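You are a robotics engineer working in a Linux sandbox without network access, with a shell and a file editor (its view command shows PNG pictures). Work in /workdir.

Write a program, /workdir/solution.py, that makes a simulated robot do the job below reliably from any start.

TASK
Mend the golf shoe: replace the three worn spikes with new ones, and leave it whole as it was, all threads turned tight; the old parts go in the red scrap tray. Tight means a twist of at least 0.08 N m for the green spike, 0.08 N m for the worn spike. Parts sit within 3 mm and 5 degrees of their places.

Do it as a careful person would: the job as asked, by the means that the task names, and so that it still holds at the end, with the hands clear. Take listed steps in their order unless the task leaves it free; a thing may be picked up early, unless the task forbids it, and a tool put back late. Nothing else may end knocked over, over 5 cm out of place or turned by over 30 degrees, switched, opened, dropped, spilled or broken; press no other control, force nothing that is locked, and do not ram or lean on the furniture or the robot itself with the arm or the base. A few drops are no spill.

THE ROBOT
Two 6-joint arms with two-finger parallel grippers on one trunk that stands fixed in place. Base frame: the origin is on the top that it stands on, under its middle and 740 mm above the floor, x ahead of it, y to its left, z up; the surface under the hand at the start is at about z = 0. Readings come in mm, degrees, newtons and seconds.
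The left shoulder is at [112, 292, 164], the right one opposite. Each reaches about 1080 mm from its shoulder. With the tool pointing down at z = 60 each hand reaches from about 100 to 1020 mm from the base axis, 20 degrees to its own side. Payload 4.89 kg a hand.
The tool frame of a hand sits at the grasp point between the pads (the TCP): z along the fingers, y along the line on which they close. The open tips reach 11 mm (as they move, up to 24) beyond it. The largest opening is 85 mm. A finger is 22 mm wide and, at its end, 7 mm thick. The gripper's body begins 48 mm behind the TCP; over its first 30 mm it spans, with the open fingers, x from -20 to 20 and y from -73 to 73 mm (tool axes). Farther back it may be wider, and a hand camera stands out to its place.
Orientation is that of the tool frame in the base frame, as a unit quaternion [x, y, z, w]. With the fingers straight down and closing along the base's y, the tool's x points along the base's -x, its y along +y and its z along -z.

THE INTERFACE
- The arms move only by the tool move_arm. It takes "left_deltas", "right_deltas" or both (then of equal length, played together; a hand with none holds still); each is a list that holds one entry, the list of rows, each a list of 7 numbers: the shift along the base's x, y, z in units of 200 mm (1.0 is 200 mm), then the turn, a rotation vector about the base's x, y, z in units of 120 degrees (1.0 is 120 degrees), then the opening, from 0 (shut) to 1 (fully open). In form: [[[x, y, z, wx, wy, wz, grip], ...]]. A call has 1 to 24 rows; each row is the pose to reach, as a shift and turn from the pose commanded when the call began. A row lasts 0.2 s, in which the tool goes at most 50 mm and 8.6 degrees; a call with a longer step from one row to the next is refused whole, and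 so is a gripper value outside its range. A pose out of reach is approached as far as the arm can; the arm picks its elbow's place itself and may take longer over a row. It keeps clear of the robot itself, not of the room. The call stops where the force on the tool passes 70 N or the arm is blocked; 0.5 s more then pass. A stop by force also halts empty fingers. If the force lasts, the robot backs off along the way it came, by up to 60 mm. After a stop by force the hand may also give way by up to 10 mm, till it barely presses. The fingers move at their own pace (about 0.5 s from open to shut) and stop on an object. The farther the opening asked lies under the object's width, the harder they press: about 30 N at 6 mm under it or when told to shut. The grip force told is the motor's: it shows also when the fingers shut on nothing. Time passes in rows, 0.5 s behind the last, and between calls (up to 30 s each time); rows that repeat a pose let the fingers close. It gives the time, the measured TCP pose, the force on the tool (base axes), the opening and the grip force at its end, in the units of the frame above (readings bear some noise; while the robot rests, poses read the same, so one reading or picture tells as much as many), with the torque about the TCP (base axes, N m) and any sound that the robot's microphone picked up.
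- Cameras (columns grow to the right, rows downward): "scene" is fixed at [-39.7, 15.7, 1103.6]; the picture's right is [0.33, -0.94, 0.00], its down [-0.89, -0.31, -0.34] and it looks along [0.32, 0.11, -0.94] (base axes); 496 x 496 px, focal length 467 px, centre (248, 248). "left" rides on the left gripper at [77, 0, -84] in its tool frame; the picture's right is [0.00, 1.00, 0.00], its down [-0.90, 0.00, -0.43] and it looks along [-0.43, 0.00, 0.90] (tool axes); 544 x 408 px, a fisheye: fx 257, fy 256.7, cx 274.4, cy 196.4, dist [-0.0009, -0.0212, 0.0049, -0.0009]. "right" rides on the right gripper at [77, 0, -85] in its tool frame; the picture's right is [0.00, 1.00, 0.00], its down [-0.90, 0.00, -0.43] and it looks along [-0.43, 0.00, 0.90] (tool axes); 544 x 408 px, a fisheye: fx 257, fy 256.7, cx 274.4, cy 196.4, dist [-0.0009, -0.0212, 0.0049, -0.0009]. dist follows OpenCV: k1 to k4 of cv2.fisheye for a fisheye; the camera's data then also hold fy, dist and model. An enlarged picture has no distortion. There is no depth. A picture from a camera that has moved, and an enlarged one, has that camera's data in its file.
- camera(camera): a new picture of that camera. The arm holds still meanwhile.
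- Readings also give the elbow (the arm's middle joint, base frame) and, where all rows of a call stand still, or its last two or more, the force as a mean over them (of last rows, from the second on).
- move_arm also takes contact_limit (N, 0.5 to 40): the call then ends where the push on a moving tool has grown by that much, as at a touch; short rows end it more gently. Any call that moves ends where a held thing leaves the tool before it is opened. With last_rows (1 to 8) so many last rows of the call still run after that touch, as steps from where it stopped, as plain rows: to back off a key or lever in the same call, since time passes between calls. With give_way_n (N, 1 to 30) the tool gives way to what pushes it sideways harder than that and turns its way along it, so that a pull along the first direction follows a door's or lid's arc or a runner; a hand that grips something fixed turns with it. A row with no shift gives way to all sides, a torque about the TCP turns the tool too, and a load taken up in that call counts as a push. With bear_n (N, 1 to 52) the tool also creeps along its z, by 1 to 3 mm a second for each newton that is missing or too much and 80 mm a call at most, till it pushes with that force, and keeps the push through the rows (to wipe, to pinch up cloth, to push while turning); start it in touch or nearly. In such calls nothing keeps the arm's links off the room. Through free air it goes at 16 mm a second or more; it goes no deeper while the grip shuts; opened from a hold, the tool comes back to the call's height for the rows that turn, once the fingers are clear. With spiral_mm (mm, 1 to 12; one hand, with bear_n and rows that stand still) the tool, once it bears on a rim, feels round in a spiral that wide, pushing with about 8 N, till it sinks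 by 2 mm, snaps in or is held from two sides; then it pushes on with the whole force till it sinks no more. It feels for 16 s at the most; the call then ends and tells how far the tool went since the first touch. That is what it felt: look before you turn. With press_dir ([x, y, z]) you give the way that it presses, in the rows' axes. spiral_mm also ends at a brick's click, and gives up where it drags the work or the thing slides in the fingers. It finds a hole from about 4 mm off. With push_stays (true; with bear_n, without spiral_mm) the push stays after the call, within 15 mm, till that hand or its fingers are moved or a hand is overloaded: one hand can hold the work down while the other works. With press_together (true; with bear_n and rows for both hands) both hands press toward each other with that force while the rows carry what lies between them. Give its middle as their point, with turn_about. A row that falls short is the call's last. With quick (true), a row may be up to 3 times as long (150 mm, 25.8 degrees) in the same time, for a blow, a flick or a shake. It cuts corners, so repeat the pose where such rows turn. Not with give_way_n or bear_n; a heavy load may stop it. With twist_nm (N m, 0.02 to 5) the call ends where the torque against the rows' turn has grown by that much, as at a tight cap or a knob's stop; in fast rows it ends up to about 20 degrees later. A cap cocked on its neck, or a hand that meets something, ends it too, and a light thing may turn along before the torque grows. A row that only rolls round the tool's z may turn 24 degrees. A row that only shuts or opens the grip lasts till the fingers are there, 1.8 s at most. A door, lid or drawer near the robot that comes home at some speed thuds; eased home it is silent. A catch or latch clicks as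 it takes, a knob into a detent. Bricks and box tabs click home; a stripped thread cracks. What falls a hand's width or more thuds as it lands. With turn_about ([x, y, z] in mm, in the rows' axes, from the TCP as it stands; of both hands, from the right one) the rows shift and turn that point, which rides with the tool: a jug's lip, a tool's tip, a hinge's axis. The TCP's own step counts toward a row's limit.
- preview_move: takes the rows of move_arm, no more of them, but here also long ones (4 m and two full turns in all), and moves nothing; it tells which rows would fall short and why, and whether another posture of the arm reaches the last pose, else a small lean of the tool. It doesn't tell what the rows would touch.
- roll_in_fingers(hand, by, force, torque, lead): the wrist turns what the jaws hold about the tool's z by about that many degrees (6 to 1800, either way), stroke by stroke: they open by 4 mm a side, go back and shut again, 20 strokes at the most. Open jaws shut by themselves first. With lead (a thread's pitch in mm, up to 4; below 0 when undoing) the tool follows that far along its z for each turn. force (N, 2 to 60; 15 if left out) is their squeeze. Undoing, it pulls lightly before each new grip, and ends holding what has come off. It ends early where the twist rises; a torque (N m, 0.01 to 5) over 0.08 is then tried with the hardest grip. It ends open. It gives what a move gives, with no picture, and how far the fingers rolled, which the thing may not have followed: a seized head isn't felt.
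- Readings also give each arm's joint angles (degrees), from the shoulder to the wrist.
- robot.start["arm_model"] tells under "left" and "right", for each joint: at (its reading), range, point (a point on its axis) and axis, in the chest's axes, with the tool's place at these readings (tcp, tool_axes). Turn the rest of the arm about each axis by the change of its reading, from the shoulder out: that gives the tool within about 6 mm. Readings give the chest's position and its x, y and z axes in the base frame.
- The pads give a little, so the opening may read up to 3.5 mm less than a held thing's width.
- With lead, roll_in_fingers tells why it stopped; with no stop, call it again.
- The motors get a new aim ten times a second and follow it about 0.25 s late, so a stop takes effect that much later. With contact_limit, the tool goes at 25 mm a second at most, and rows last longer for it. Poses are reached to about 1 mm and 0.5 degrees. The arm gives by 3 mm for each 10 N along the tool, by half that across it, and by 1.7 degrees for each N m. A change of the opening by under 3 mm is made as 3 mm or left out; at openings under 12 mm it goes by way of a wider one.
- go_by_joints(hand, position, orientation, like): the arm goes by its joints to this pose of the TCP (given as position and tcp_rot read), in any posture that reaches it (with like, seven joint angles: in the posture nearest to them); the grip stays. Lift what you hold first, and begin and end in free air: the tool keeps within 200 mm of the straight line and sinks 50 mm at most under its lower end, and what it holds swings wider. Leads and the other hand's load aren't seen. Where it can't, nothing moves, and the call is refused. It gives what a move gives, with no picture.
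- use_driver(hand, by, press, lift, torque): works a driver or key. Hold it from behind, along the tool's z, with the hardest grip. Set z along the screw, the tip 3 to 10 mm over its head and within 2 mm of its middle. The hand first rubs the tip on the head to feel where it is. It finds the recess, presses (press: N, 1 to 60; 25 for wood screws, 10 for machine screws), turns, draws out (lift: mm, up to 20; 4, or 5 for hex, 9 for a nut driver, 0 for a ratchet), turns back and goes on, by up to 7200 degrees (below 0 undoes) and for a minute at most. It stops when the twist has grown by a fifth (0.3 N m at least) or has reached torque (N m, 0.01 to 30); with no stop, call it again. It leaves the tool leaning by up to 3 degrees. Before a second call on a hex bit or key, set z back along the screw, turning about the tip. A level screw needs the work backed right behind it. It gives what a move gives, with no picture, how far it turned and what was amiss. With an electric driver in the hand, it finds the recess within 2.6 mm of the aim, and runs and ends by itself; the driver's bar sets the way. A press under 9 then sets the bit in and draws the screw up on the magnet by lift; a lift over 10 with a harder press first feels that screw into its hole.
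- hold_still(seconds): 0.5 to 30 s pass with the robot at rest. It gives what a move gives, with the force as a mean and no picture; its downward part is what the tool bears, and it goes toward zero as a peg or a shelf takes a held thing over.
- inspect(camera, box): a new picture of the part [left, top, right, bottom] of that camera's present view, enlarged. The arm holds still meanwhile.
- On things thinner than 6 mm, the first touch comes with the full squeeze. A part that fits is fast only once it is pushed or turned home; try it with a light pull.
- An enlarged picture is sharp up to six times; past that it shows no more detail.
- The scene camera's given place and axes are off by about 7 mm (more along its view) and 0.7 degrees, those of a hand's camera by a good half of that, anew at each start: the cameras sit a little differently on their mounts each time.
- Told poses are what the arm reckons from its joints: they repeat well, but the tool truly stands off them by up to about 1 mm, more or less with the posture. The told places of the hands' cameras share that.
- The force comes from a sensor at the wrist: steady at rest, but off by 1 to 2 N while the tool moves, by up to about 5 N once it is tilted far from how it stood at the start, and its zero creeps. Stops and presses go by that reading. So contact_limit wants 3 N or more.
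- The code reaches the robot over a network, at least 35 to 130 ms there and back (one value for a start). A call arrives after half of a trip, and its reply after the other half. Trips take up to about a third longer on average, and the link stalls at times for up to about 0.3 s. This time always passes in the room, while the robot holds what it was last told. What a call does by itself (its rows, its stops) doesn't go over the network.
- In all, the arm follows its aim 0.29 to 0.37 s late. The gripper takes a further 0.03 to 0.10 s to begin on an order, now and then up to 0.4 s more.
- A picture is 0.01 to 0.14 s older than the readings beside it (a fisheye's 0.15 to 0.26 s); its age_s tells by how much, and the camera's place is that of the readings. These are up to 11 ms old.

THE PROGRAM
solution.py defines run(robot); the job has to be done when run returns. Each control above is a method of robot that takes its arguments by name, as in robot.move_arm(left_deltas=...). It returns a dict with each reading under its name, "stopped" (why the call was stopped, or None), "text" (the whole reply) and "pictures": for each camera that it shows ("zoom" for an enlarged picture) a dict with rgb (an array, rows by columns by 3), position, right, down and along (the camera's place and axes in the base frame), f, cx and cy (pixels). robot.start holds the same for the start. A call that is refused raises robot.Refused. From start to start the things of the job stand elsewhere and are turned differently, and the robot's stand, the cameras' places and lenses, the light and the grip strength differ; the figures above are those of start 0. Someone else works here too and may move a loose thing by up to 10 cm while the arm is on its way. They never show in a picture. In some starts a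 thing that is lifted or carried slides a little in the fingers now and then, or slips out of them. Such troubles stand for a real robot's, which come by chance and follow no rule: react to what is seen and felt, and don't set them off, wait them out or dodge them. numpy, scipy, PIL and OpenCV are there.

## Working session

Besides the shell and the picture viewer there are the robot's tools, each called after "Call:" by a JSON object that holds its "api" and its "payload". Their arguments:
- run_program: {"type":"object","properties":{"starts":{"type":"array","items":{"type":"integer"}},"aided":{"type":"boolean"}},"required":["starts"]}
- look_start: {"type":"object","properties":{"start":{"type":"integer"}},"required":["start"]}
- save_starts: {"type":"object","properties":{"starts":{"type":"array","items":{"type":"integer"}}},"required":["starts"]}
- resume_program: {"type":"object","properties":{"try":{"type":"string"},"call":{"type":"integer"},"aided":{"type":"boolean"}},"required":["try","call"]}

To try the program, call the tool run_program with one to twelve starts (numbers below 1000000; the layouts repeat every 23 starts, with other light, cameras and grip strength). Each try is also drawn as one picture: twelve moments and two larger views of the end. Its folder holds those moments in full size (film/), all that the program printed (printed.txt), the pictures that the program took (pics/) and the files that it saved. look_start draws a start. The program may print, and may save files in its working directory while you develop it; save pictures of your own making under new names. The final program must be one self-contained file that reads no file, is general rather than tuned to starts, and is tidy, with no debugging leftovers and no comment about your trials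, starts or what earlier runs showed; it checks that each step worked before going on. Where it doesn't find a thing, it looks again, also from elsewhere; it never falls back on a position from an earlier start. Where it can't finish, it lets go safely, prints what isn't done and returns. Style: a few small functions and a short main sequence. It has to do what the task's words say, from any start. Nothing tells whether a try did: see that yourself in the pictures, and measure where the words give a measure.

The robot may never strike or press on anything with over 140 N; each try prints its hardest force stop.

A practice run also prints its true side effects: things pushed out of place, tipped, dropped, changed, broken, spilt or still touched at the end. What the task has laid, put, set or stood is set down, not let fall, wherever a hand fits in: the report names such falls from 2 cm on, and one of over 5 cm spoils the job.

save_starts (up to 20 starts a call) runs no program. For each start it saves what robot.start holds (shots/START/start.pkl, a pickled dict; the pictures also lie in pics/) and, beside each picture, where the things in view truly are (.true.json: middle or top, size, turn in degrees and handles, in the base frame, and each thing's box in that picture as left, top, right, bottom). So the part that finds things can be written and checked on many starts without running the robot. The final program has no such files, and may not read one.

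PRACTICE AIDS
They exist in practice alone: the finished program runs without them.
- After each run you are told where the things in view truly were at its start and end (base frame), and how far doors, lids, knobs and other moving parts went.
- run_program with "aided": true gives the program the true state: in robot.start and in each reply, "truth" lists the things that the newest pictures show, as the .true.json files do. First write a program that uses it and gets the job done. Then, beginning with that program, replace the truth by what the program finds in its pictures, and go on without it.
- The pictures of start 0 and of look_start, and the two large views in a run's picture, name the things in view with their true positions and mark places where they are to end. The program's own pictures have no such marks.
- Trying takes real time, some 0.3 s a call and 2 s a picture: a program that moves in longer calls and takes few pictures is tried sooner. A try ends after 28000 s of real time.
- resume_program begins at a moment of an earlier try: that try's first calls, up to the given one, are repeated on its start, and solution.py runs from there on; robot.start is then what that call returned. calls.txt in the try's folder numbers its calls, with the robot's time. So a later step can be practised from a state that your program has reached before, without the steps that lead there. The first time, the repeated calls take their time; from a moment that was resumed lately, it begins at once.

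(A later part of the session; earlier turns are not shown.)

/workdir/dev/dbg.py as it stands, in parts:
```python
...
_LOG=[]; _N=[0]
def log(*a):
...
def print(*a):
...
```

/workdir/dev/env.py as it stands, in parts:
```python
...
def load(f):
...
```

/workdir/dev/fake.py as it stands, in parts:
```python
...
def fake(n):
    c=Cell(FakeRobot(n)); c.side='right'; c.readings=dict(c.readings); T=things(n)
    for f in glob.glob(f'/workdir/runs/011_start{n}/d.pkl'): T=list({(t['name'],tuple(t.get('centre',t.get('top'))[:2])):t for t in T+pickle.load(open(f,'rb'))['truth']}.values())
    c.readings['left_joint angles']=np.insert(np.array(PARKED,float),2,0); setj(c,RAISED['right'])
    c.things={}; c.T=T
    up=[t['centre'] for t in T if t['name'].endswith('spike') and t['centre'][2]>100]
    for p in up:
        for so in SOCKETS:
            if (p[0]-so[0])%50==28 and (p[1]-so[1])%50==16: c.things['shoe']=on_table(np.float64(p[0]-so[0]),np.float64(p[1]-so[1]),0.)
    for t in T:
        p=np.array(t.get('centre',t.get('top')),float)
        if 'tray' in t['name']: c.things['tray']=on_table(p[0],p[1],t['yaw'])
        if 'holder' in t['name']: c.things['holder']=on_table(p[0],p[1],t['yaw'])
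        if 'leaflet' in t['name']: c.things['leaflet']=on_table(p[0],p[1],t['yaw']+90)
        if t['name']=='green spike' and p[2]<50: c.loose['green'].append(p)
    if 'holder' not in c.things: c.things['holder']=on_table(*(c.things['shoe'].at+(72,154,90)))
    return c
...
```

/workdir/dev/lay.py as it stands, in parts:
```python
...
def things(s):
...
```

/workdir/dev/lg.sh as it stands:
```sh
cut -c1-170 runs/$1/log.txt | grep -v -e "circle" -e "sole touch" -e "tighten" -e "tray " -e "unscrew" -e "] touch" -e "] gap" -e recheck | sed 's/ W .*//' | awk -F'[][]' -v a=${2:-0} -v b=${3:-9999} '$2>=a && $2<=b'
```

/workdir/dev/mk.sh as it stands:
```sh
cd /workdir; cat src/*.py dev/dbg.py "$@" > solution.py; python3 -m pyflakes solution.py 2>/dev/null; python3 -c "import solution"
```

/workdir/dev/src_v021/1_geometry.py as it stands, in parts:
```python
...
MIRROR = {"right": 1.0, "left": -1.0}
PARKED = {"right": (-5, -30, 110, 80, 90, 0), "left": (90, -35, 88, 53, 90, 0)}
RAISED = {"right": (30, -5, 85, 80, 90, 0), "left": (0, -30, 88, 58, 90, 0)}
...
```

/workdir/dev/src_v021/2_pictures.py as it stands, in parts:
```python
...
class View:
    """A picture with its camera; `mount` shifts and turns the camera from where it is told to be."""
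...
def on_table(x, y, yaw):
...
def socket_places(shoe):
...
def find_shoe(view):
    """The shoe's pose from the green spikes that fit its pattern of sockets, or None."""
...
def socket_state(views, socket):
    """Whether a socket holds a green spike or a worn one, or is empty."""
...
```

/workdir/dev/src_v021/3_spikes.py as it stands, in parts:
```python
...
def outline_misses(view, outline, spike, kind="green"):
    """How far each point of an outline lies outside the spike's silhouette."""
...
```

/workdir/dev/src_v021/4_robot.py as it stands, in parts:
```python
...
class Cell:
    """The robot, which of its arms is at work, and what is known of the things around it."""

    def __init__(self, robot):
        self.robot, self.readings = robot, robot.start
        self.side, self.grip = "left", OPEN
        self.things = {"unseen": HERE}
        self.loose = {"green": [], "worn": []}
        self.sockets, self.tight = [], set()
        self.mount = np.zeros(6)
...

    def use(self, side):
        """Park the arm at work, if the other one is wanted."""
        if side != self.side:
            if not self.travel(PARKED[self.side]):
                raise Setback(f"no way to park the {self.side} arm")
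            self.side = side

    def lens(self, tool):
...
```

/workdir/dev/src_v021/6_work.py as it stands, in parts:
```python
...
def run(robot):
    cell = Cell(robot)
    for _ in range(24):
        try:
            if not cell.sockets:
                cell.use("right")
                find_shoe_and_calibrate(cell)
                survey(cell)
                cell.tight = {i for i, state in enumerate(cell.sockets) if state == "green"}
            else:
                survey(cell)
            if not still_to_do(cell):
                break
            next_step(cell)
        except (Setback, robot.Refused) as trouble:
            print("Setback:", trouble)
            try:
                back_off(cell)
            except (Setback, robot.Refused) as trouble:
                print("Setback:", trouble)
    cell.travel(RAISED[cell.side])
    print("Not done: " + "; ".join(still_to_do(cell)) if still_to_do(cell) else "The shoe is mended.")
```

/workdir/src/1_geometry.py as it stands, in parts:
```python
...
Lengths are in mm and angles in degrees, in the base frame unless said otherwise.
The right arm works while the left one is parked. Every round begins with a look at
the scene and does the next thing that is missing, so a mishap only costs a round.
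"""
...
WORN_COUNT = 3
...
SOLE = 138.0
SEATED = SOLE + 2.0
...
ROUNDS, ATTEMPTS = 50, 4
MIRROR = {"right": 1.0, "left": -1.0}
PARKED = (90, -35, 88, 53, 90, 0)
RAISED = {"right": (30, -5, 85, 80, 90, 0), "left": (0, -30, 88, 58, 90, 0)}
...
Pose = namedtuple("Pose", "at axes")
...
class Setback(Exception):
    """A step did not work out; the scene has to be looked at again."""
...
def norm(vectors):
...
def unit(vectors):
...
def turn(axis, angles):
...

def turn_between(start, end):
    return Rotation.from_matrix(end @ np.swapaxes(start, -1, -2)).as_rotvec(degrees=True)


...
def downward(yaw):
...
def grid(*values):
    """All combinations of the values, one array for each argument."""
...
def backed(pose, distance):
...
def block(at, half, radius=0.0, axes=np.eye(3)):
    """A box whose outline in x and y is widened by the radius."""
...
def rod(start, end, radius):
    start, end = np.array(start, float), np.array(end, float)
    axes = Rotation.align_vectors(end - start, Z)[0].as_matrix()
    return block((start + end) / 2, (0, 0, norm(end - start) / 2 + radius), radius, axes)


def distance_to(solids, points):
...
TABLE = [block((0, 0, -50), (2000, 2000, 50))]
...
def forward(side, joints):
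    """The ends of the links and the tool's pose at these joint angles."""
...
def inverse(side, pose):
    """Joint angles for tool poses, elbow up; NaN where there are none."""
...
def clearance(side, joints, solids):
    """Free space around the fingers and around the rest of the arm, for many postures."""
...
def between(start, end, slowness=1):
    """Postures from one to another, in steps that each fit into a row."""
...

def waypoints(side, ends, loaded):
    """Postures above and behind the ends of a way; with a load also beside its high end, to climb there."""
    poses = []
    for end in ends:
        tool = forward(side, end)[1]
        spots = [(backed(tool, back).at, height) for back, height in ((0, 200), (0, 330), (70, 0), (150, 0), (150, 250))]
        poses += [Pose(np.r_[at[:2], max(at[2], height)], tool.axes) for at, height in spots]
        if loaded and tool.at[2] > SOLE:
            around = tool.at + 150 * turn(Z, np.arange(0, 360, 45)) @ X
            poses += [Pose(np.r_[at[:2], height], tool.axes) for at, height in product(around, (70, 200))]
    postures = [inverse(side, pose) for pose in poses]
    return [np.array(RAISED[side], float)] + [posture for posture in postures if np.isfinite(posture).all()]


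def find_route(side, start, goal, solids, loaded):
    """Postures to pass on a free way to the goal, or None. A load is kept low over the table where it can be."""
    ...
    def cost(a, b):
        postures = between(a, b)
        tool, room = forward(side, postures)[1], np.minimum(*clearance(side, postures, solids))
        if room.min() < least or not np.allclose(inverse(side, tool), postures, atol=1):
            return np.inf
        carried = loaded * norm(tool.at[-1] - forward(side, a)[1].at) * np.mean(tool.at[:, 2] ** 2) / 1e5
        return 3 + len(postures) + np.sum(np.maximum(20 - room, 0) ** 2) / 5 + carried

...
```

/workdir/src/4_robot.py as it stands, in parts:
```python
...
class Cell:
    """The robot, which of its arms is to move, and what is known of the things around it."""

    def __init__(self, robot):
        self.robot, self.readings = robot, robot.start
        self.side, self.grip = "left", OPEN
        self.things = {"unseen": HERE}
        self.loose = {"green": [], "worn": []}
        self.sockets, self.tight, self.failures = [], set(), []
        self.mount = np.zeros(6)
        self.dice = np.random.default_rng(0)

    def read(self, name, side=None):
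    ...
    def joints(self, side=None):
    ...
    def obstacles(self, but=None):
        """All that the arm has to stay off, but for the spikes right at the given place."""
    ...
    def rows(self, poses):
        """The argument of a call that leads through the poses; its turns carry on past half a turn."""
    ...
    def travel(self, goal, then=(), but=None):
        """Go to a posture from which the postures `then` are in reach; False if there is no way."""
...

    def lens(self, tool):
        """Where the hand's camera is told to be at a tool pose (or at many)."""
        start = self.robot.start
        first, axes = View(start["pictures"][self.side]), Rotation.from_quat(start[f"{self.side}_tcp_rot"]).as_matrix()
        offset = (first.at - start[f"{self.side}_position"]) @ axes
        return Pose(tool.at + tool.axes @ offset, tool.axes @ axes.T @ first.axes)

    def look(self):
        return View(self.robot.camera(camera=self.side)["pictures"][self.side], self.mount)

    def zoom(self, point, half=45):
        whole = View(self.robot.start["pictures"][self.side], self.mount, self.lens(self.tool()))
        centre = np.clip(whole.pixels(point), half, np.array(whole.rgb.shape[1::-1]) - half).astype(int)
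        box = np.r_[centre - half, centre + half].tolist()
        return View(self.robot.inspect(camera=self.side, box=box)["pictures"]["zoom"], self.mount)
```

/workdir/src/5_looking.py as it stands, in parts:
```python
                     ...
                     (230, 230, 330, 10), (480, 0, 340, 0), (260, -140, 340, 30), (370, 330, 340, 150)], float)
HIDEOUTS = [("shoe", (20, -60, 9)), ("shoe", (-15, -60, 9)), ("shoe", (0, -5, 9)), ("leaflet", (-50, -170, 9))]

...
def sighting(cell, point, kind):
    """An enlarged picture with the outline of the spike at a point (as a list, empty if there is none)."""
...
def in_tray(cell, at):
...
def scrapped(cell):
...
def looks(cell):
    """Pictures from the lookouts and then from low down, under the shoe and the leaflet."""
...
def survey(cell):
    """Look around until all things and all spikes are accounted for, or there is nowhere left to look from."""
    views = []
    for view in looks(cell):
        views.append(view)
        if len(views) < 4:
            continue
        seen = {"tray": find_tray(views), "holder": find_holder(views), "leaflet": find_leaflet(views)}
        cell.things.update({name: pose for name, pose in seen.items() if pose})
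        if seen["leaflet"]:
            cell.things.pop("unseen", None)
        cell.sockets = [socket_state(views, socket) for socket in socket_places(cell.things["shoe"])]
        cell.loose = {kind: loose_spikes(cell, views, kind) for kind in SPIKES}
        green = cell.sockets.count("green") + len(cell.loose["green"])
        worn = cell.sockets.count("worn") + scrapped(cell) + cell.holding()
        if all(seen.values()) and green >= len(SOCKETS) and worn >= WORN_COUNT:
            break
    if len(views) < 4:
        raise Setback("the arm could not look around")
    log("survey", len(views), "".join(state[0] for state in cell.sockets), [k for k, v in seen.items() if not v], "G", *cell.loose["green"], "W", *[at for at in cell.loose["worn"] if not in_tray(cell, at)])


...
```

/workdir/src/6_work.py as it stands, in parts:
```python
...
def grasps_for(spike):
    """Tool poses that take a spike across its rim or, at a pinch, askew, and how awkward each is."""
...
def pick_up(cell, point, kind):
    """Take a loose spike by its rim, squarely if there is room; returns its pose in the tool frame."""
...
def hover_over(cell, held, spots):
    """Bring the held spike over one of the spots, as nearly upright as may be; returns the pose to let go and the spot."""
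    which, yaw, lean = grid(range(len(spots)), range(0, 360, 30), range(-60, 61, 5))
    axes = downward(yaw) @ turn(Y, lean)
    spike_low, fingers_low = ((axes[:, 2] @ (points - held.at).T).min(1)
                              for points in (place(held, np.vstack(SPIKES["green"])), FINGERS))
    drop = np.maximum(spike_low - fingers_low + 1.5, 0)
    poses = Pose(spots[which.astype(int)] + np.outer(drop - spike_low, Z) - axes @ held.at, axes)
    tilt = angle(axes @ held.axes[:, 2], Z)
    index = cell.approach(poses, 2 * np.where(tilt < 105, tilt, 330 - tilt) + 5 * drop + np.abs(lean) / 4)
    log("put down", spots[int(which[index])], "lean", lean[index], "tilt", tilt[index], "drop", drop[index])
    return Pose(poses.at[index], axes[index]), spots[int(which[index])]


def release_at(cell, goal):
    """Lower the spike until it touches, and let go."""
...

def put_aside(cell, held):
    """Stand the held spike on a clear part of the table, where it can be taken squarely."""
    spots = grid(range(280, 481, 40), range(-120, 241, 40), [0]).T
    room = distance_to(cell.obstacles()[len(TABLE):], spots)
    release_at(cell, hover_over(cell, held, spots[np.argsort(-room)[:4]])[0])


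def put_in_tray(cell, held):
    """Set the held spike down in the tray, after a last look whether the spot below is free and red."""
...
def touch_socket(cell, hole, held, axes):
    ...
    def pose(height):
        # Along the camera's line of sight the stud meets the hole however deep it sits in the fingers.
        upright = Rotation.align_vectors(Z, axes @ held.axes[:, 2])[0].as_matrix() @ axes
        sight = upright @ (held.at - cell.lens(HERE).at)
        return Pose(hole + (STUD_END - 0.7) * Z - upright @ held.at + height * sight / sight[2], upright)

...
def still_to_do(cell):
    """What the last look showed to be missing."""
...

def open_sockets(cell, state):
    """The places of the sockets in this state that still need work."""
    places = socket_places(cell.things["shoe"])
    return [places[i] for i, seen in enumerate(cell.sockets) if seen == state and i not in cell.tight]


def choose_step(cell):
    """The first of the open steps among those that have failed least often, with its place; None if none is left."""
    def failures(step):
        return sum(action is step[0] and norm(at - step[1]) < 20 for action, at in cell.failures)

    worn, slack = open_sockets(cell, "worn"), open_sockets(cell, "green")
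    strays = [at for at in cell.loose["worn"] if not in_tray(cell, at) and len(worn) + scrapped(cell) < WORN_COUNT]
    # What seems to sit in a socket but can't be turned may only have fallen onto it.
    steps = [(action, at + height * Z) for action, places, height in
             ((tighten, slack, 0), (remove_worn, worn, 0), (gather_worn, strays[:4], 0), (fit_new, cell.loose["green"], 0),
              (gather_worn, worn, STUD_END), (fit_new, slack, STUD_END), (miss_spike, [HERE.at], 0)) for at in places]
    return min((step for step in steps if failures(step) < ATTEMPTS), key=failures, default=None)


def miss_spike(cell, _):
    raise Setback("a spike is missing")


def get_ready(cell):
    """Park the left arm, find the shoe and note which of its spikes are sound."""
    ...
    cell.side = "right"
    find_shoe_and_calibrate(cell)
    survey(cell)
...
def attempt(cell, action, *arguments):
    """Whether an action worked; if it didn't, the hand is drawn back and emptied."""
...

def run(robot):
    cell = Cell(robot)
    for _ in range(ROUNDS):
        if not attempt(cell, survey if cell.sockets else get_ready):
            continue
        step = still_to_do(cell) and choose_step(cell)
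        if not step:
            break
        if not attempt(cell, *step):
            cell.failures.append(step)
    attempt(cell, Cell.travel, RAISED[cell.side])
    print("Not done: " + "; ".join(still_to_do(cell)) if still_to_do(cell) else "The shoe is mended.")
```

Call:
{"api": "run_program", "payload": {"starts": [15,12,18]}}

```text
start 15: the program ran to its end; ended at 1116 s after 536 calls; force stops 0; side effects: none; picture: runs/022_start15/film.png
truly, at the start (base frame, mm): green spike middle [255.0, -6.0, 141.0], turned -90.0 degrees; green spike middle [170.0, 477.0, 11.0], turned 174.0 degrees; green spike middle [207.0, 116.0, 141.0], turned -90.0 degrees; green spike middle [259.0, 166.0, 141.0], turned -90.0 degrees; green spike middle [297.0, 228.0, 8.0], turned 177.0 degrees; green spike middle [228.0, 216.0, 141.0], turned -90.0 degrees; worn spike middle [215.0, -6.0, 141.0], turned -90.0 degrees; worn spike middle [258.0, 116.0, 141.0], turned -90.0 degrees; worn spike middle [202.0, 166.0, 141.0], turned -90.0 degrees; red scrap tray top [310.0, -170.0, 4.0], turned -90.0 degrees; leaflet middle [463.0, 404.0, 133.0], turned -86.0 degrees
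truly, at the end (base frame, mm): green spike middle [255.0, -6.0, 141.0], turned -90.0 degrees; green spike middle [170.0, 477.0, 11.0], turned 174.0 degrees; green spike middle [207.0, 116.0, 141.0], turned -90.0 degrees; green spike middle [259.0, 166.0, 141.0], turned -90.0 degrees; green spike middle [258.0, 116.0, 141.0], turned 136.0 degrees; green spike middle [228.0, 216.0, 141.0], turned -90.0 degrees; worn spike middle [310.0, -208.0, 12.0], turned -135.0 degrees; worn spike middle [309.0, -128.0, 12.0], turned -135.0 degrees; worn spike middle [310.0, -169.0, 12.0], turned -46.0 degrees; red scrap tray top [310.0, -170.0, 4.0], turned -90.0 degrees; spike holder middle [180.0, 383.0, 9.0], turned -105.0 degrees; leaflet middle [463.0, 404.0, 133.0], turned -86.0 degrees
[391] Setback: there is no free way to the place
[407] Setback: a spike is missing
[439] Setback: there is no free way to the place
[455] Setback: a spike is missing
[488] Setback: there is no free way to the place
[504] Setback: a spike is missing
[536] Setback: there is no free way to the place

start 12: the program ran to its end; ended at 1067 s after 483 calls; force stops 0; side effects: none; picture: runs/022_start12/film.png
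truly, at the start (base frame, mm): green spike middle [255.0, -56.0, 141.0], turned -90.0 degrees; green spike middle [287.0, 222.0, 8.0], turned -90.0 degrees; green spike middle [193.0, 271.0, 8.0], turned -16.0 degrees; green spike middle [207.0, 66.0, 141.0], turned -90.0 degrees; green spike middle [259.0, 116.0, 141.0], turned -90.0 degrees; green spike middle [119.0, 148.0, 8.0], turned -178.0 degrees; green spike middle [228.0, 166.0, 141.0], turned -90.0 degrees; worn spike middle [215.0, -56.0, 141.0], turned -90.0 degrees; worn spike middle [258.0, 66.0, 141.0], turned -90.0 degrees; worn spike middle [202.0, 116.0, 141.0], turned -90.0 degrees; red scrap tray top [310.0, -220.0, 4.0], turned -90.0 degrees; leaflet middle [493.0, 425.0, 133.0], turned -88.0 degrees; spike holder middle [300.0, 320.0, 9.0], turned -90.0 degrees; red scrap tray middle [310.0, -220.0, 13.0], turned -90.0 degrees
truly, at the end (base frame, mm): green spike middle [255.0, -56.0, 141.0], turned -90.0 degrees; green spike middle [258.0, 66.0, 141.0], turned 35.0 degrees; green spike middle [202.0, 116.0, 141.0], turned -72.0 degrees; green spike middle [207.0, 66.0, 141.0], turned -90.0 degrees; green spike middle [259.0, 116.0, 141.0], turned -90.0 degrees; green spike middle [215.0, -56.0, 141.0], turned 34.0 degrees; green spike middle [228.0, 166.0, 141.0], turned -90.0 degrees; worn spike middle [309.0, -180.0, 12.0], turned -134.0 degrees; worn spike middle [309.0, -260.0, 12.0], turned -135.0 degrees; worn spike middle [310.0, -220.0, 12.0], turned -75.0 degrees; red scrap tray top [310.0, -220.0, 4.0], turned -90.0 degrees; red scrap tray middle [310.0, -220.0, 13.0], turned -90.0 degrees
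[237] Setback: the green spike has moved
[483] The shoe is mended.

start 18: the program ran to its end; ended at 931 s after 412 calls; force stops 0; side effects: none; picture: runs/022_start18/film.png
truly, at the start (base frame, mm): green spike middle [205.0, -56.0, 141.0], turned -90.0 degrees; green spike middle [80.0, 115.0, 8.0], turned -144.0 degrees; green spike middle [225.0, 424.0, 8.0], turned 121.0 degrees; green spike middle [157.0, 66.0, 141.0], turned -90.0 degrees; green spike middle [209.0, 116.0, 141.0], turned -90.0 degrees; green spike middle [331.0, 353.0, 8.0], turned 155.0 degrees; green spike middle [178.0, 166.0, 141.0], turned -90.0 degrees; worn spike middle [165.0, -56.0, 141.0], turned -90.0 degrees; worn spike middle [208.0, 66.0, 141.0], turned -90.0 degrees; worn spike middle [152.0, 116.0, 141.0], turned -90.0 degrees; red scrap tray top [260.0, -220.0, 4.0], turned -90.0 degrees; leaflet middle [533.0, 397.0, 133.0], turned -98.0 degrees; spike holder middle [250.0, 320.0, 9.0], turned -90.0 degrees
truly, at the end (base frame, mm): green spike middle [205.0, -56.0, 141.0], turned -90.0 degrees; green spike middle [165.0, -56.0, 141.0], turned -114.0 degrees; green spike middle [208.0, 66.0, 141.0], turned 94.0 degrees; green spike middle [157.0, 66.0, 141.0], turned -90.0 degrees; green spike middle [209.0, 116.0, 141.0], turned -90.0 degrees; green spike middle [152.0, 116.0, 141.0], turned 87.0 degrees; green spike middle [178.0, 166.0, 141.0], turned -90.0 degrees; worn spike middle [259.0, -178.0, 12.0], turned -135.0 degrees; worn spike middle [258.0, -259.0, 12.0], turned -136.0 degrees; worn spike middle [259.0, -219.0, 12.0], turned -75.0 degrees; red scrap tray top [260.0, -220.0, 4.0], turned -90.0 degrees; red scrap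 tray middle [260.0, -220.0, 13.0], turned -90.0 degrees
[412] The shoe is mended.
```

```bash
cd /workdir && sh dev/lg.sh 022_start15 125 440 | grep -v -e insert -e sunk -e "] held"; echo;  sh dev/lg.sh 022_start12 140 | grep -e carry -e grasp -e measured; echo; sh dev/lg.sh 022_start18 | grep -e carry -e cpu
```

```text
[130] carry [216.  -6. 211.] [ 310. -208.  138.] [ 310. -208.   68.]
[135] put down [ 310.1 -208.3    4. ] lean 0.00 tilt 0.00 drop 0.00
[155] survey 4 ggeegge [] G [298. 228.   9.] [158. 162.   9.] [172. 480.   9.] W
[162] measured [297.8 228.4   6.9] tilt 0.75 miss 0.22
[166] grasp [-7.   0.  19.3] pitch 40.00 skew 0.00 tilt 39.42
[174] carry [312. 253.  57.] [466.  55. 330.] [505.  77. 107.] [466.  55.  53.]
[180] put down [440.  40.   0.] lean 40.00 tilt 0.00 drop 0.14
[199] survey 4 ggeegge [] G [440.  40.   9.] [158. 162.   9.] [172. 480.   9.] W
[206] measured [440.5  40.3   7. ] tilt 0.52 miss 0.07
[208] grasp [ 0.   0.  21.8] pitch 0.00 skew 0.00 tilt 0.52
[214] carry [440.  40.  68.] [440.  40. 138.] [259. 116. 202.]
[263] survey 4 ggeggge [] G [158. 162.   9.] [170. 480.   9.] W
[271] measured [157.7 161.    6.4] tilt 0.19 miss 0.11
[275] grasp [ 7.  -0.  19.8] pitch 30.00 skew 0.00 tilt 30.18
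[281] carry [136. 166.  62.] [136. 166. 200.] [432.  43. 188.] [469. -22.  58.]
[287] put down [480. -40.   0.] lean -30.00 tilt 0.00 drop 0.00
[305] survey 4 ggeggge [] G [480. -42.   9.] [172. 482.   9.] W
[311] measured [480.7 -40.2   6. ] tilt 0.79 miss 0.19
[313] grasp [-0.   0.  21.8] pitch 0.00 skew 0.00 tilt 0.79
[321] carry [479. -40.  68.] [478. -41. 138.] [216.  -5. 202.]
[373] survey 4 ggegggg [] G [172. 480.   9.] W
[381] measured [170.9 477.6   9.1] tilt 54.63 miss 0.16
[382] PREVIEW right hand would fall short: row 12 (row 12: the arm would meet the robot's body; short by 17.0 mm and 0.0 degrees; no clear posture reaches the last pose f
[383] PREVIEW right hand would fall short: row 24 (row 24: the arm would meet the robot's body; short by 17.0 mm and 2.0 degrees; no clear posture reaches the last pose f
[384] PREVIEW right hand would fall short: row 13 (row 13: the arm would meet the robot's body; short by 25.0 mm and 0.0 degrees; no clear posture reaches the last pose f
[385] PREVIEW right hand would fall short: row 24 (row 24: the arm would meet the robot's body; short by 24.0 mm and 0.0 degrees; no clear posture reaches the last pose f
[386] PREVIEW right hand would fall short: row 24 (row 24: the arm would meet the robot's body; short by 28.0 mm and 4.0 degrees; no clear posture reaches the last pose f
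[387] PREVIEW right hand would fall short: row 17 (row 17: the arm would meet the robot's body; short by 29.0 mm and 0.0 degrees; no clear posture reaches the last pose f
[388] PREVIEW right hand would fall short: row 13 (row 13: the arm would meet the robot's body; short by 22.0 mm and 0.0 degrees; no clear posture reaches the last pose f
[389] PREVIEW right hand would fall short: row 24 (row 24: the arm would meet the robot's body; short by 22.0 mm and 0.0 degrees; no clear posture reaches the last pose f
[390] PREVIEW right hand would fall short: row 15 (row 15: the arm would meet the robot's body; short by 23.0 mm and 0.0 degrees; no clear posture reaches the last pose f
[391] PREVIEW right hand would fall short: row 24 (row 24: the arm would meet the robot's body; short by 23.0 mm and 0.0 degrees; no clear posture reaches the last pose f
[391] ## Setback: there is no free way to the place
[407] survey 4 ggegggg [] G [170. 480.   9.] W
[407] ## Setback: a spike is missing
[421] survey 4 ggegggg [] G [172. 480.   9.] W
[429] measured [171.1 477.5   9.9] tilt 54.92 miss 0.16
[430] PREVIEW right hand would fall short: row 24 (row 24: the arm would meet the robot's body; short by 18.0 mm and 2.0 degrees; no clear posture reaches the last pose f
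[431] PREVIEW right hand would fall short: row 12 (row 12: the arm would meet the robot's body; short by 18.0 mm and 0.0 degrees; no clear posture reaches the last pose f
[432] PREVIEW right hand would fall short: row 13 (row 13: the arm would meet the robot's body; short by 25.0 mm and 0.0 degrees; no clear posture reaches the last pose f
[433] PREVIEW right hand would fall short: row 24 (row 24: the arm would meet the robot's body; short by 24.0 mm and 0.0 degrees; no clear posture reaches the last pose f
[434] PREVIEW right hand would fall short: row 17 (row 17: the arm would meet the robot's body; short by 31.0 mm and 0.0 degrees; no clear posture reaches the last pose f
[435] PREVIEW right hand would fall short: row 24 (row 24: the arm would meet the robot's body; short by 28.0 mm and 4.0 degrees; no clear posture reaches the last pose f
[436] PREVIEW right hand would fall short: row 13 (row 13: the arm would meet the robot's body; short by 23.0 mm and 0.0 degrees; no clear posture reaches the last pose f
[437] PREVIEW right hand would fall short: row 24 (row 24: the arm would meet the robot's body; short by 21.0 mm and 0.0 degrees; no clear posture reaches the last pose f
[438] PREVIEW right hand would fall short: row 15 (row 15: the arm would meet the robot's body; short by 25.0 mm and 0.0 degrees; no clear posture reaches the last pose f
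[439] PREVIEW right hand would fall short: row 24 (row 24: the arm would meet the robot's body; short by 24.0 mm and 0.0 degrees; no clear posture reaches the last pose f
[439] ## Setback: there is no free way to the place

[165] measured [192.8 270.7   7.2] tilt 0.52 miss 0.09
[167] grasp [-0.   0.  21.8] pitch 0.00 skew 0.00 tilt 0.52
[175] carry [192. 270.  67.] [192. 270. 137.] [192. 270. 200.] [202. 116. 202.]
[232] measured [118.7 147.9   7. ] tilt 0.52 miss 0.17
[236] grasp [-4.   0.  21.8] pitch 0.00 skew 0.00 tilt 0.52
[260] measured [286.9 221.6   7.5] tilt 0.74 miss 0.17
[264] grasp [ 7.   0.  20.3] pitch 20.00 skew 0.00 tilt 20.61
[272] carry [287. 235.  66.] [288. 259. 131.] [434.  51.  61.]
[304] measured [165.9 177.8   7.1] tilt 26.30 miss 0.13
[308] grasp [ 7.  -0.  19.6] pitch 54.83 skew -20.28 tilt 35.00
[316] carry [142. 187.  60.] [105. 201. 117.] [142. 187. 200.] [417. -11. 169.] [465. -94.  54.]
[349] measured [439.2  40.3   7.4] tilt 0.15 miss 0.05
[351] grasp [ 0.  -0.  21.8] pitch 0.00 skew 0.00 tilt 0.15
[359] carry [439.  40.  68.] [258.  66. 202.]
[415] measured [ 479.2 -120.1    6.7] tilt 26.87 miss 0.11
[417] grasp [-4.   0.  21.8] pitch 0.00 skew 0.00 tilt 26.87
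[425] carry [ 501. -119.   64.] [219. -57. 202.]

[51] carry [153. 116. 211.] [259.  10. 200.] [ 259. -219.   68.]
[92] carry [208.  66. 211.] [ 259. -259.   68.]
[130] carry [165. -56. 211.] [ 259. -179.  138.] [ 259. -179.   68.]
[172] carry [331. 353.  67.] [151. 116. 202.]
[243] carry [223. 423.  68.] [357.  66.  70.] [207.  66. 202.]
[314] carry [ 63. 128.  62.] [ 37. 152. 122.] [382. -79. 413.] [491. -22. 200.] [491. -22.  58.]
[358] carry [478. -41.  68.] [164. -56. 202.]
[412] cpu 55.36
```

```bash
cd /workdir && cat > dev/x2.py <<'E'
import pickle
def _run(robot):
    c=Cell(robot); c.side='right'; c.things={'shoe':on_table(*np.array([228.,216,0])),'holder':on_table(*np.array([181,383.2,75])),'leaflet':on_table(*np.array([463,404,4.]))}
    c.things['walls']=c.things['shoe']
    p=np.array((171,477.3,10.4)); sp=Pose(p,Rotation.align_vectors(unit(np.array((-.02,.82,.57))),Z)[0].as_matrix()); po,co=grasps_for(sp)
    out={}
    for side in 'right','left':
        if side=='left':
            log(c.travel((-5,-30,110,80,90,0))); c.side='left'; log(c.travel((-60,-20,110,80,90,0)))
        q=inverse(side,po); O=c.obstacles(p); i=np.flatnonzero(np.isfinite(co)&np.isfinite(q).all(1)); f,b=clearance(side,q[i],O)
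        k=(f>(-5 if side=='right' else -1))&(b>0); i,f,b=i[k],f[k],b[k]; R=[]
        for j in c.dice.permutation(len(i))[:130]:
            ps=forward(side,between(c.joints(),q[i[j]])[::-1][::6][::-1])[1]
            t=robot.preview_move(**c.rows(ps))['text']
            R.append((f[j],b[j],q[i[j]],co[i[j]],'fall short' not in t,t))
        out[side]=R
    pickle.dump(out,open('d.pkl','wb')); _LOG[:]=[l for l in _LOG if 'PREVIEW' not in l]
E
sh dev/mk.sh dev/x2.py
```

```text
(no output)
```

Call:
{"api": "resume_program", "payload": {"try": "runs/022_start15", "call": 380}}

```text
start 15: the program ran to its end; ended at 920 s after 179 calls; force stops 0; side effects: none; picture: runs/023_start15/film.png
truly, at the start (base frame, mm): green spike middle [255.0, -6.0, 141.0], turned -90.0 degrees; green spike middle [170.0, 477.0, 11.0], turned 174.0 degrees; green spike middle [207.0, 116.0, 141.0], turned -90.0 degrees; green spike middle [259.0, 166.0, 141.0], turned -90.0 degrees; green spike middle [297.0, 228.0, 8.0], turned 177.0 degrees; green spike middle [228.0, 216.0, 141.0], turned -90.0 degrees; worn spike middle [215.0, -6.0, 141.0], turned -90.0 degrees; worn spike middle [258.0, 116.0, 141.0], turned -90.0 degrees; worn spike middle [202.0, 166.0, 141.0], turned -90.0 degrees; red scrap tray top [310.0, -170.0, 4.0], turned -90.0 degrees; leaflet middle [463.0, 404.0, 133.0], turned -86.0 degrees
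truly, at the end (base frame, mm): green spike middle [255.0, -6.0, 141.0], turned -90.0 degrees; green spike middle [170.0, 477.0, 11.0], turned 174.0 degrees; green spike middle [215.0, -6.0, 141.0], turned -24.0 degrees; green spike middle [207.0, 116.0, 141.0], turned -90.0 degrees; green spike middle [259.0, 166.0, 141.0], turned -90.0 degrees; green spike middle [258.0, 116.0, 141.0], turned 136.0 degrees; green spike middle [228.0, 216.0, 141.0], turned -90.0 degrees; worn spike middle [310.0, -208.0, 12.0], turned -135.0 degrees; worn spike middle [309.0, -128.0, 12.0], turned -135.0 degrees; worn spike middle [310.0, -169.0, 12.0], turned -46.0 degrees; red scrap tray top [310.0, -170.0, 4.0], turned -90.0 degrees; leaflet middle [463.0, 404.0, 133.0], turned -86.0 degrees; red scrap tray middle [310.0, -170.0, 13.0], turned -90.0 degrees; spike holder middle [180.0, 383.0, 9.0], turned -105.0 degrees
```

```bash
cd /workdir && cat runs/023_start15/log.txt; python3 - <<'E'
exec(open('/workdir/dev/fake.py').read())
import re
D=pickle.load(open('runs/023_start15/d.pkl','rb'))
for s,R in D.items():
    print(s,len(R),sum(r[4] for r in R))
    for r in sorted([r for r in R if r[4]],key=lambda r:-min(r[0],r[1]-3))[:6]: print('  ok',round(r[0],1),round(r[1],1),r[2].round(),round(r[3]))
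    for r in sorted([r for r in R if not r[4]],key=lambda r:-r[1])[::max(1,len(R)//8)]: print('  no',round(r[0],1),round(r[1],1),r[2].round(),re.search(r'\(row \d+: (.*?degrees)',r[5]).group(1))
E
```

```text
[134] True
[138] True
[179] cpu 1.65
right 130 0
  no -4.9 19.0 [ 67.  74.  20.  86.  62. 102.] the arm would meet the robot's body; short by 31.0 mm and 8.0 degrees
  no -3.7 13.5 [ 65.  63.  47. 113.  55.  96.] the arm would meet the robot's body; short by 43.0 mm and 10.0 degrees
  no -2.7 9.6 [ 69.  69.  29.  96.  70. -54.] the arm would meet the robot's body; short by 23.0 mm and 18.0 degrees
  no 0.7 6.6 [ 67.  61.  49. 119.  63. 136.] the arm would meet the robot's body; short by 26.0 mm and 11.0 degrees
  no -4.2 4.7 [ 66.  60.  52. 121.  63. 135.] the arm would meet the robot's body; short by 33.0 mm and 14.0 degrees
  no -3.5 3.4 [ 68.  62.  46. 114.  69. -31.] the arm would meet the robot's body; short by 22.0 mm and 14.0 degrees
  no -0.2 2.1 [ 66.  59.  59. 134.  58. 128.] the arm would meet the robot's body; short by 31.0 mm and 13.0 degrees
  no -3.0 1.5 [ 63.  61.  59. 133.  46. -65.] the arm would meet the robot's body; short by 23.0 mm and 27.0 degrees
  no -1.0 0.2 [ 71.  64.  40. 109.  76. 111.] the arm would meet the robot's body; short by 58.0 mm and 13.0 degrees
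left 41 25
  ok 1.1 13.6 [-89.   4. 148.  95.  95.   6.] 99
  ok 0.8 18.2 [-85.   4. 147.  95.  97. -14.] 106
  ok 0.8 9.7 [-93.   3. 149.  95.  95. -13.] 95
  ok 0.7 6.0 [-94.   2. 149.  96.  94.  -8.] 88
  ok 0.7 15.5 [-88.   4. 148.  96.  95.   1.] 95
  ok 0.5 17.3 [-87.   3. 148.  96.  96.  -4.] 97
  no 0.6 14.2 [-96. -10. 154.  98.  94. 169.] the arm would meet the robot's body; short by 3.0 mm and 2.0 degrees
  no 0.3 2.8 [-96.   1. 149.  95.  93.  16.] the arm would meet the robot's body; short by 7.0 mm and 1.0 degrees
  no -0.2 1.1 [-84. -31. 159. 104.  96. 167.] the arm would meet the robot's body; short by 21.0 mm and 11.0 degrees
  no 1.2 0.0 [-95.   1. 150.  96.  94.  -3.] the arm would meet the robot's body; short by 9.0 mm and 1.0 degrees
```

```bash
cd /workdir && python3 - <<'E'
import sys; sys.path.insert(0,'dev'); from ed import *
sub(1,'''The right arm works while the left one is parked. Every round begins with a look at
the scene and does the next thing that is missing, so a mishap only costs a round.''','''The right arm does the work; the left one only passes it spikes that it can't get at.
Every round begins with a look at the scene and does the next thing that is missing,
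so a mishap only costs a round.''',
'PARKED = (90, -35, 88, 53, 90, 0)','PARKED = {"right": (-5, -30, 110, 80, 90, 0), "left": (90, -35, 88, 53, 90, 0)}')
fn(1,'waypoints','''
def waypoints(side, ends, loaded):
    """Postures above and behind the ends of a way; with a load also beside its high end, to climb there."""
    poses = []
    for end in ends:
        tool = forward(side, end)[1]
        spots = [(backed(tool, back).at, height) for back, height in ((0, 200), (0, 330), (70, 0), (150, 0), (150, 250))]
        poses += [Pose(np.r_[at[:2], max(at[2], height)], tool.axes) for at, height in spots]
        poses.append(Pose(np.r_[tool.at[:2], 200], turn_onto(tool.axes[:, 2], -Z) @ tool.axes))
        if loaded and tool.at[2] > SOLE:
            around = tool.at + 150 * turn(Z, np.arange(0, 360, 45)) @ X
            poses += [Pose(np.r_[at[:2], height], tool.axes) for at, height in product(around, (70, 200))]
    postures = [inverse(side, pose) for pose in poses]
    return [np.array(RAISED[side], float)] + [posture for posture in postures if np.isfinite(posture).all()]
''')
sub(1,'''def turn_between(''','''def turn_onto(direction, goal):
    return Rotation.align_vectors(goal, direction)[0].as_matrix()


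def turn_between(''','''    axes = Rotation.align_vectors(end - start, Z)[0].as_matrix()
    return block((start + end) / 2, (0, 0, norm(end - start) / 2 + radius), radius, axes)''','''    return block((start + end) / 2, (0, 0, norm(end - start) / 2 + radius), radius, turn_onto(Z, end - start))''',
'np.mean(tool.at[:, 2] ** 2) / 1e5','np.mean(tool.at[:, 2] ** 2) / 5e4')
sub(6,'Rotation.align_vectors(Z, axes @ held.axes[:, 2])[0].as_matrix() @ axes','turn_onto(axes @ held.axes[:, 2], Z) @ axes')
sub(4,'self.mount = np.zeros(6)','self.mounts = {side: np.zeros(6) for side in MIRROR}',
'''    def lens(self''','''    def use(self, side):
        """Park the arm at work, if the other one is wanted."""
        if side != self.side and not self.travel(PARKED[self.side]):
            raise Setback(f"there is no way to park the {self.side} arm")
        self.side = side

    def lens(self''','["pictures"][self.side], self.mount)','["pictures"][self.side], self.mounts[self.side])','self.mount, self.lens','self.mounts[self.side], self.lens','["zoom"], self.mount)','["zoom"], self.mounts[self.side])','which of its arms is to move','which of its arms is at work')
fn(5,'find_shoe_and_calibrate','''
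def locate_shoe(cell):
    """Find the shoe, and find it more exactly once the camera is calibrated on it."""
    overview = next((view for view in looks(cell) if find_shoe(view)), None)
    if overview is None:
        raise Setback("the shoe was not found")
    cell.things["shoe"] = find_shoe(overview)
    calibrate(cell, [socket for socket in socket_places(cell.things["shoe"]) if socket_state([overview], socket) == "green"])
    shoe = find_shoe(View(overview.picture, cell.mounts[cell.side])) or cell.things["shoe"]
    cell.things.update(shoe=shoe, walls=shoe)


def calibrate(cell, sockets):
    """Learn how the camera sits on the hand, from six looks at the green spike in one of the sockets."""
    mark = max(sockets, key=lambda socket: socket[0] + cell.dice.uniform(0, 5)) + (SEATED - SOLE) * Z
    sightings = []
    for *offset, yaw in CALIBRATION_POSES:
        axes = downward(MIRROR[cell.side] * yaw)
        posture = inverse(cell.side, Pose(mark - axes @ offset, axes))
        if np.isfinite(posture).all() and cell.travel(posture):
            sightings += sighting(cell, mark, "green")

    def misses(values):
        spike = Pose(mark + (*values[6:8], 0), turn(Z, values[8]))
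        return np.concatenate([outline_misses(View(view.picture, values[:6]), outline, spike) for view, outline in sightings]
                              + [values[:3] / 50, values[3:6] / 5])

    fits = [least_squares(misses, np.r_[np.zeros(8), yaw], loss="soft_l1", f_scale=0.15) for yaw in (0, 20, 40)]
    fit = min(fits, key=lambda fit: fit.cost)
    log("calibration", len(sightings), fit.x, np.abs(fit.fun).mean())
    if len(sightings) < 5 or np.abs(fit.fun).mean() > 0.4:
        raise Setback("the camera could not be calibrated")
    cell.mounts[cell.side] = fit.x[:6]
''')
sub(5,'HIDEOUTS = [','CALIBRATION_POSES = [(0, 0, 60, -30), (0, 0, 60, 90), (0, 0, 60, 180), (40, 85, 75, 90), (40, -85, 75, 90), (0, 0, 200, 90)]\nHIDEOUTS = [',
'''    views = []
    for view in looks(cell):''','''    cell.use("right")
    if "walls" not in cell.things:
        locate_shoe(cell)
    views = []
    for view in looks(cell):''',
'''        raise Setback("the arm could not look around")
''','''        raise Setback("the arm could not look around")
    cell.tight = cell.tight or {i for i, state in enumerate(cell.sockets) if state == "green"}
''')
fn(6,'get_ready',''); fn(6,'miss_spike','')
fn(6,'put_aside','''
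def put_aside(cell, held):
    """Stand the held spike on a clear part of the table nearby, where it can be taken squarely."""
    spots = grid(range(200, 461, 20), range(-160, 361, 20), [0]).T
    low, high = (distance_to(cell.obstacles()[len(TABLE):], spots + height * Z) for height in (0, SOLE))
    costs = 20 * np.maximum(60 - low, 0) + 5 * np.maximum(130 - high, 0) + norm(spots - cell.tool().at)
    release_at(cell, hover_over(cell, held, spots[np.argsort(costs)[[0, 3, 10, 30, 80]]])[0])
''')
sub(6,'+ 5 * drop + np.abs(lean) / 4)','+ 5 * drop + np.abs(lean) / 4 + 3 * which)','over one of the spots, as nearly upright as may be; returns the pose to let go and the spot.','over one of the spots, as upright as may be; returns the pose to let go and the spot.',
'''def open_sockets(''','''def pass_over(cell, point):
    """Let the left arm bring a loose spike to where the right one can take it."""
    kind = "green" if any(at is point for at in cell.loose["green"]) else "worn"
    cell.use("left")
    if not cell.mounts["left"].any():
        calibrate(cell, socket_places(cell.things["shoe"])[list(cell.tight)])
    put_aside(cell, pick_up(cell, point, kind))


def open_sockets(''')
fn(6,'choose_step','''
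def choose_step(cell):
    """The next action with its place: the plain way first, others once that has failed; None if none is left."""
    worn, slack = open_sockets(cell, "worn"), open_sockets(cell, "green")
    strays = [at for at in cell.loose["worn"] if not in_tray(cell, at) and len(worn) + scrapped(cell) < WORN_COUNT][:4]
    new = cell.loose["green"] if open_sockets(cell, "empty") else []
    # What seems to sit in a socket but can't be turned may only have fallen onto it.
    ways = [(0, tighten, slack), (0, remove_worn, worn), (0, gather_worn, strays), (0, fit_new, new),
            (1, gather_worn, worn), (1, fit_new, slack), (1, pass_over, [at for at in new + strays if at[1] > 0])]
    steps = []
    for delay, action, places in ways:
        for at in places:
            failures = sum(failed is action and norm(at - where) < 20 for failed, where in cell.failures)
            if failures < ATTEMPTS:
                steps.append((delay + failures, len(steps), (action, at)))
    return min(steps)[-1] if steps else None
''')
fn(6,'run','''
def run(robot):
    cell, idle = Cell(robot), 0
    for _ in range(ROUNDS):
        step = attempt(cell, survey) and choose_step(cell)
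        idle = 0 if step else idle + 1
        if not still_to_do(cell) or idle == ATTEMPTS:
            break
        if step and not attempt(cell, *step):
            cell.failures.append(step)
    attempt(cell, Cell.travel, RAISED[cell.side])
    print("Not done: " + "; ".join(still_to_do(cell)) if still_to_do(cell) else "The shoe is mended.")
''')
E
sed -i "s/np.array(PARKED,/np.array(PARKED['left'],/" dev/fake.py; sh dev/mk.sh
```

```text
(no output)
```

Call:
{"api": "run_program", "payload": {"starts": [15,14,10]}}

```text
start 15: the program ran to its end; ended at 1560 s after 713 calls; force stops 0; side effects: none; picture: runs/024_start15/film.png
truly, at the start (base frame, mm): green spike middle [255.0, -6.0, 141.0], turned -90.0 degrees; green spike middle [170.0, 477.0, 11.0], turned 174.0 degrees; green spike middle [207.0, 116.0, 141.0], turned -90.0 degrees; green spike middle [259.0, 166.0, 141.0], turned -90.0 degrees; green spike middle [297.0, 228.0, 8.0], turned 177.0 degrees; green spike middle [228.0, 216.0, 141.0], turned -90.0 degrees; worn spike middle [215.0, -6.0, 141.0], turned -90.0 degrees; worn spike middle [258.0, 116.0, 141.0], turned -90.0 degrees; worn spike middle [202.0, 166.0, 141.0], turned -90.0 degrees; red scrap tray top [310.0, -170.0, 4.0], turned -90.0 degrees; leaflet middle [463.0, 404.0, 133.0], turned -86.0 degrees
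truly, at the end (base frame, mm): green spike middle [255.0, -6.0, 141.0], turned -90.0 degrees; green spike middle [202.0, 166.0, 141.0], turned -115.0 degrees; green spike middle [215.0, -6.0, 141.0], turned 165.0 degrees; green spike middle [207.0, 116.0, 141.0], turned -90.0 degrees; green spike middle [259.0, 166.0, 141.0], turned -90.0 degrees; green spike middle [258.0, 116.0, 141.0], turned -106.0 degrees; green spike middle [228.0, 216.0, 141.0], turned -90.0 degrees; worn spike middle [311.0, -129.0, 12.0], turned -135.0 degrees; worn spike middle [297.0, -188.0, 12.0], turned -45.0 degrees; worn spike middle [324.0, -169.0, 12.0], turned -45.0 degrees; red scrap tray top [310.0, -170.0, 4.0], turned -90.0 degrees; red scrap tray middle [310.0, -170.0, 13.0], turned -90.0 degrees
[219] Setback: the green spike has moved
[370] Setback: the spike slipped out of the fingers
[450] Setback: there is no free way to the place
[544] Setback: there is no free way to the place
[713] The shoe is mended.

start 14: the program ran to its end; ended at 986 s after 435 calls; force stops 0; side effects: none; picture: runs/024_start14/film.png
truly, at the start (base frame, mm): green spike middle [205.0, -56.0, 141.0], turned -90.0 degrees; green spike middle [188.0, 339.0, 8.0], turned 31.0 degrees; green spike middle [133.0, 254.0, 8.0], turned -118.0 degrees; green spike middle [157.0, 66.0, 141.0], turned -90.0 degrees; green spike middle [209.0, 116.0, 141.0], turned -90.0 degrees; green spike middle [124.0, 200.0, 8.0], turned -4.0 degrees; green spike middle [178.0, 166.0, 141.0], turned -90.0 degrees; worn spike middle [165.0, -56.0, 141.0], turned -90.0 degrees; worn spike middle [208.0, 66.0, 141.0], turned -90.0 degrees; worn spike middle [152.0, 116.0, 141.0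], turned -90.0 degrees; red scrap tray top [260.0, -220.0, 4.0], turned -90.0 degrees; leaflet middle [443.0, 420.0, 133.0], turned -84.0 degrees; spike holder middle [250.0, 320.0, 9.0], turned -90.0 degrees; red scrap tray middle [260.0, -220.0, 13.0], turned -90.0 degrees
truly, at the end (base frame, mm): green spike middle [205.0, -56.0, 141.0], turned -90.0 degrees; green spike middle [208.0, 66.0, 141.0], turned -79.0 degrees; green spike middle [152.0, 116.0, 141.0], turned 168.0 degrees; green spike middle [157.0, 66.0, 141.0], turned -90.0 degrees; green spike middle [209.0, 116.0, 141.0], turned -90.0 degrees; green spike middle [165.0, -56.0, 141.0], turned 27.0 degrees; green spike middle [178.0, 166.0, 141.0], turned -90.0 degrees; worn spike middle [246.0, -198.0, 12.0], turned -74.0 degrees; worn spike middle [260.0, -259.0, 12.0], turned -135.0 degrees; worn spike middle [274.0, -219.0, 12.0], turned -46.0 degrees; red scrap tray top [260.0, -220.0, 4.0], turned -90.0 degrees; red scrap tray middle [260.0, -220.0, 13.0], turned -90.0 degrees
[308] Setback: the green spike has moved
[435] The shoe is mended.

start 10: the program ran to its end; ended at 885 s after 393 calls; force stops 0; side effects: none; picture: runs/024_start10/film.png
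truly, at the start (base frame, mm): green spike middle [205.0, -6.0, 141.0], turned -90.0 degrees; green spike middle [249.0, 160.0, 8.0], turned 120.0 degrees; green spike middle [341.0, 405.0, 8.0], turned 103.0 degrees; green spike middle [157.0, 116.0, 141.0], turned -90.0 degrees; green spike middle [209.0, 166.0, 141.0], turned -90.0 degrees; green spike middle [305.0, -12.0, 8.0], turned -54.0 degrees; green spike middle [178.0, 216.0, 141.0], turned -90.0 degrees; worn spike middle [165.0, -6.0, 141.0], turned -90.0 degrees; worn spike middle [208.0, 116.0, 141.0], turned -90.0 degrees; worn spike middle [152.0, 166.0, 141.0], turned -90.0 degrees; red scrap tray top [260.0, -170.0, 4.0], turned -90.0 degrees; spike holder middle [250.0, 370.0, 9.0], turned -90.0 degrees; red scrap tray middle [260.0, -170.0, 13.0], turned -90.0 degrees
truly, at the end (base frame, mm): green spike middle [205.0, -6.0, 141.0], turned -90.0 degrees; green spike middle [208.0, 116.0, 141.0], turned -127.0 degrees; green spike middle [152.0, 166.0, 141.0], turned -120.0 degrees; green spike middle [157.0, 116.0, 141.0], turned -90.0 degrees; green spike middle [209.0, 166.0, 141.0], turned -90.0 degrees; green spike middle [165.0, -6.0, 141.0], turned 74.0 degrees; green spike middle [178.0, 216.0, 141.0], turned -90.0 degrees; worn spike middle [260.0, -129.0, 12.0], turned -135.0 degrees; worn spike middle [259.0, -209.0, 12.0], turned -134.0 degrees; worn spike middle [272.0, -168.0, 12.0], turned -45.0 degrees; red scrap tray top [260.0, -170.0, 4.0], turned -90.0 degrees; red scrap tray middle [260.0, -170.0, 13.0], turned -90.0 degrees
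[393] The shoe is mended.
```

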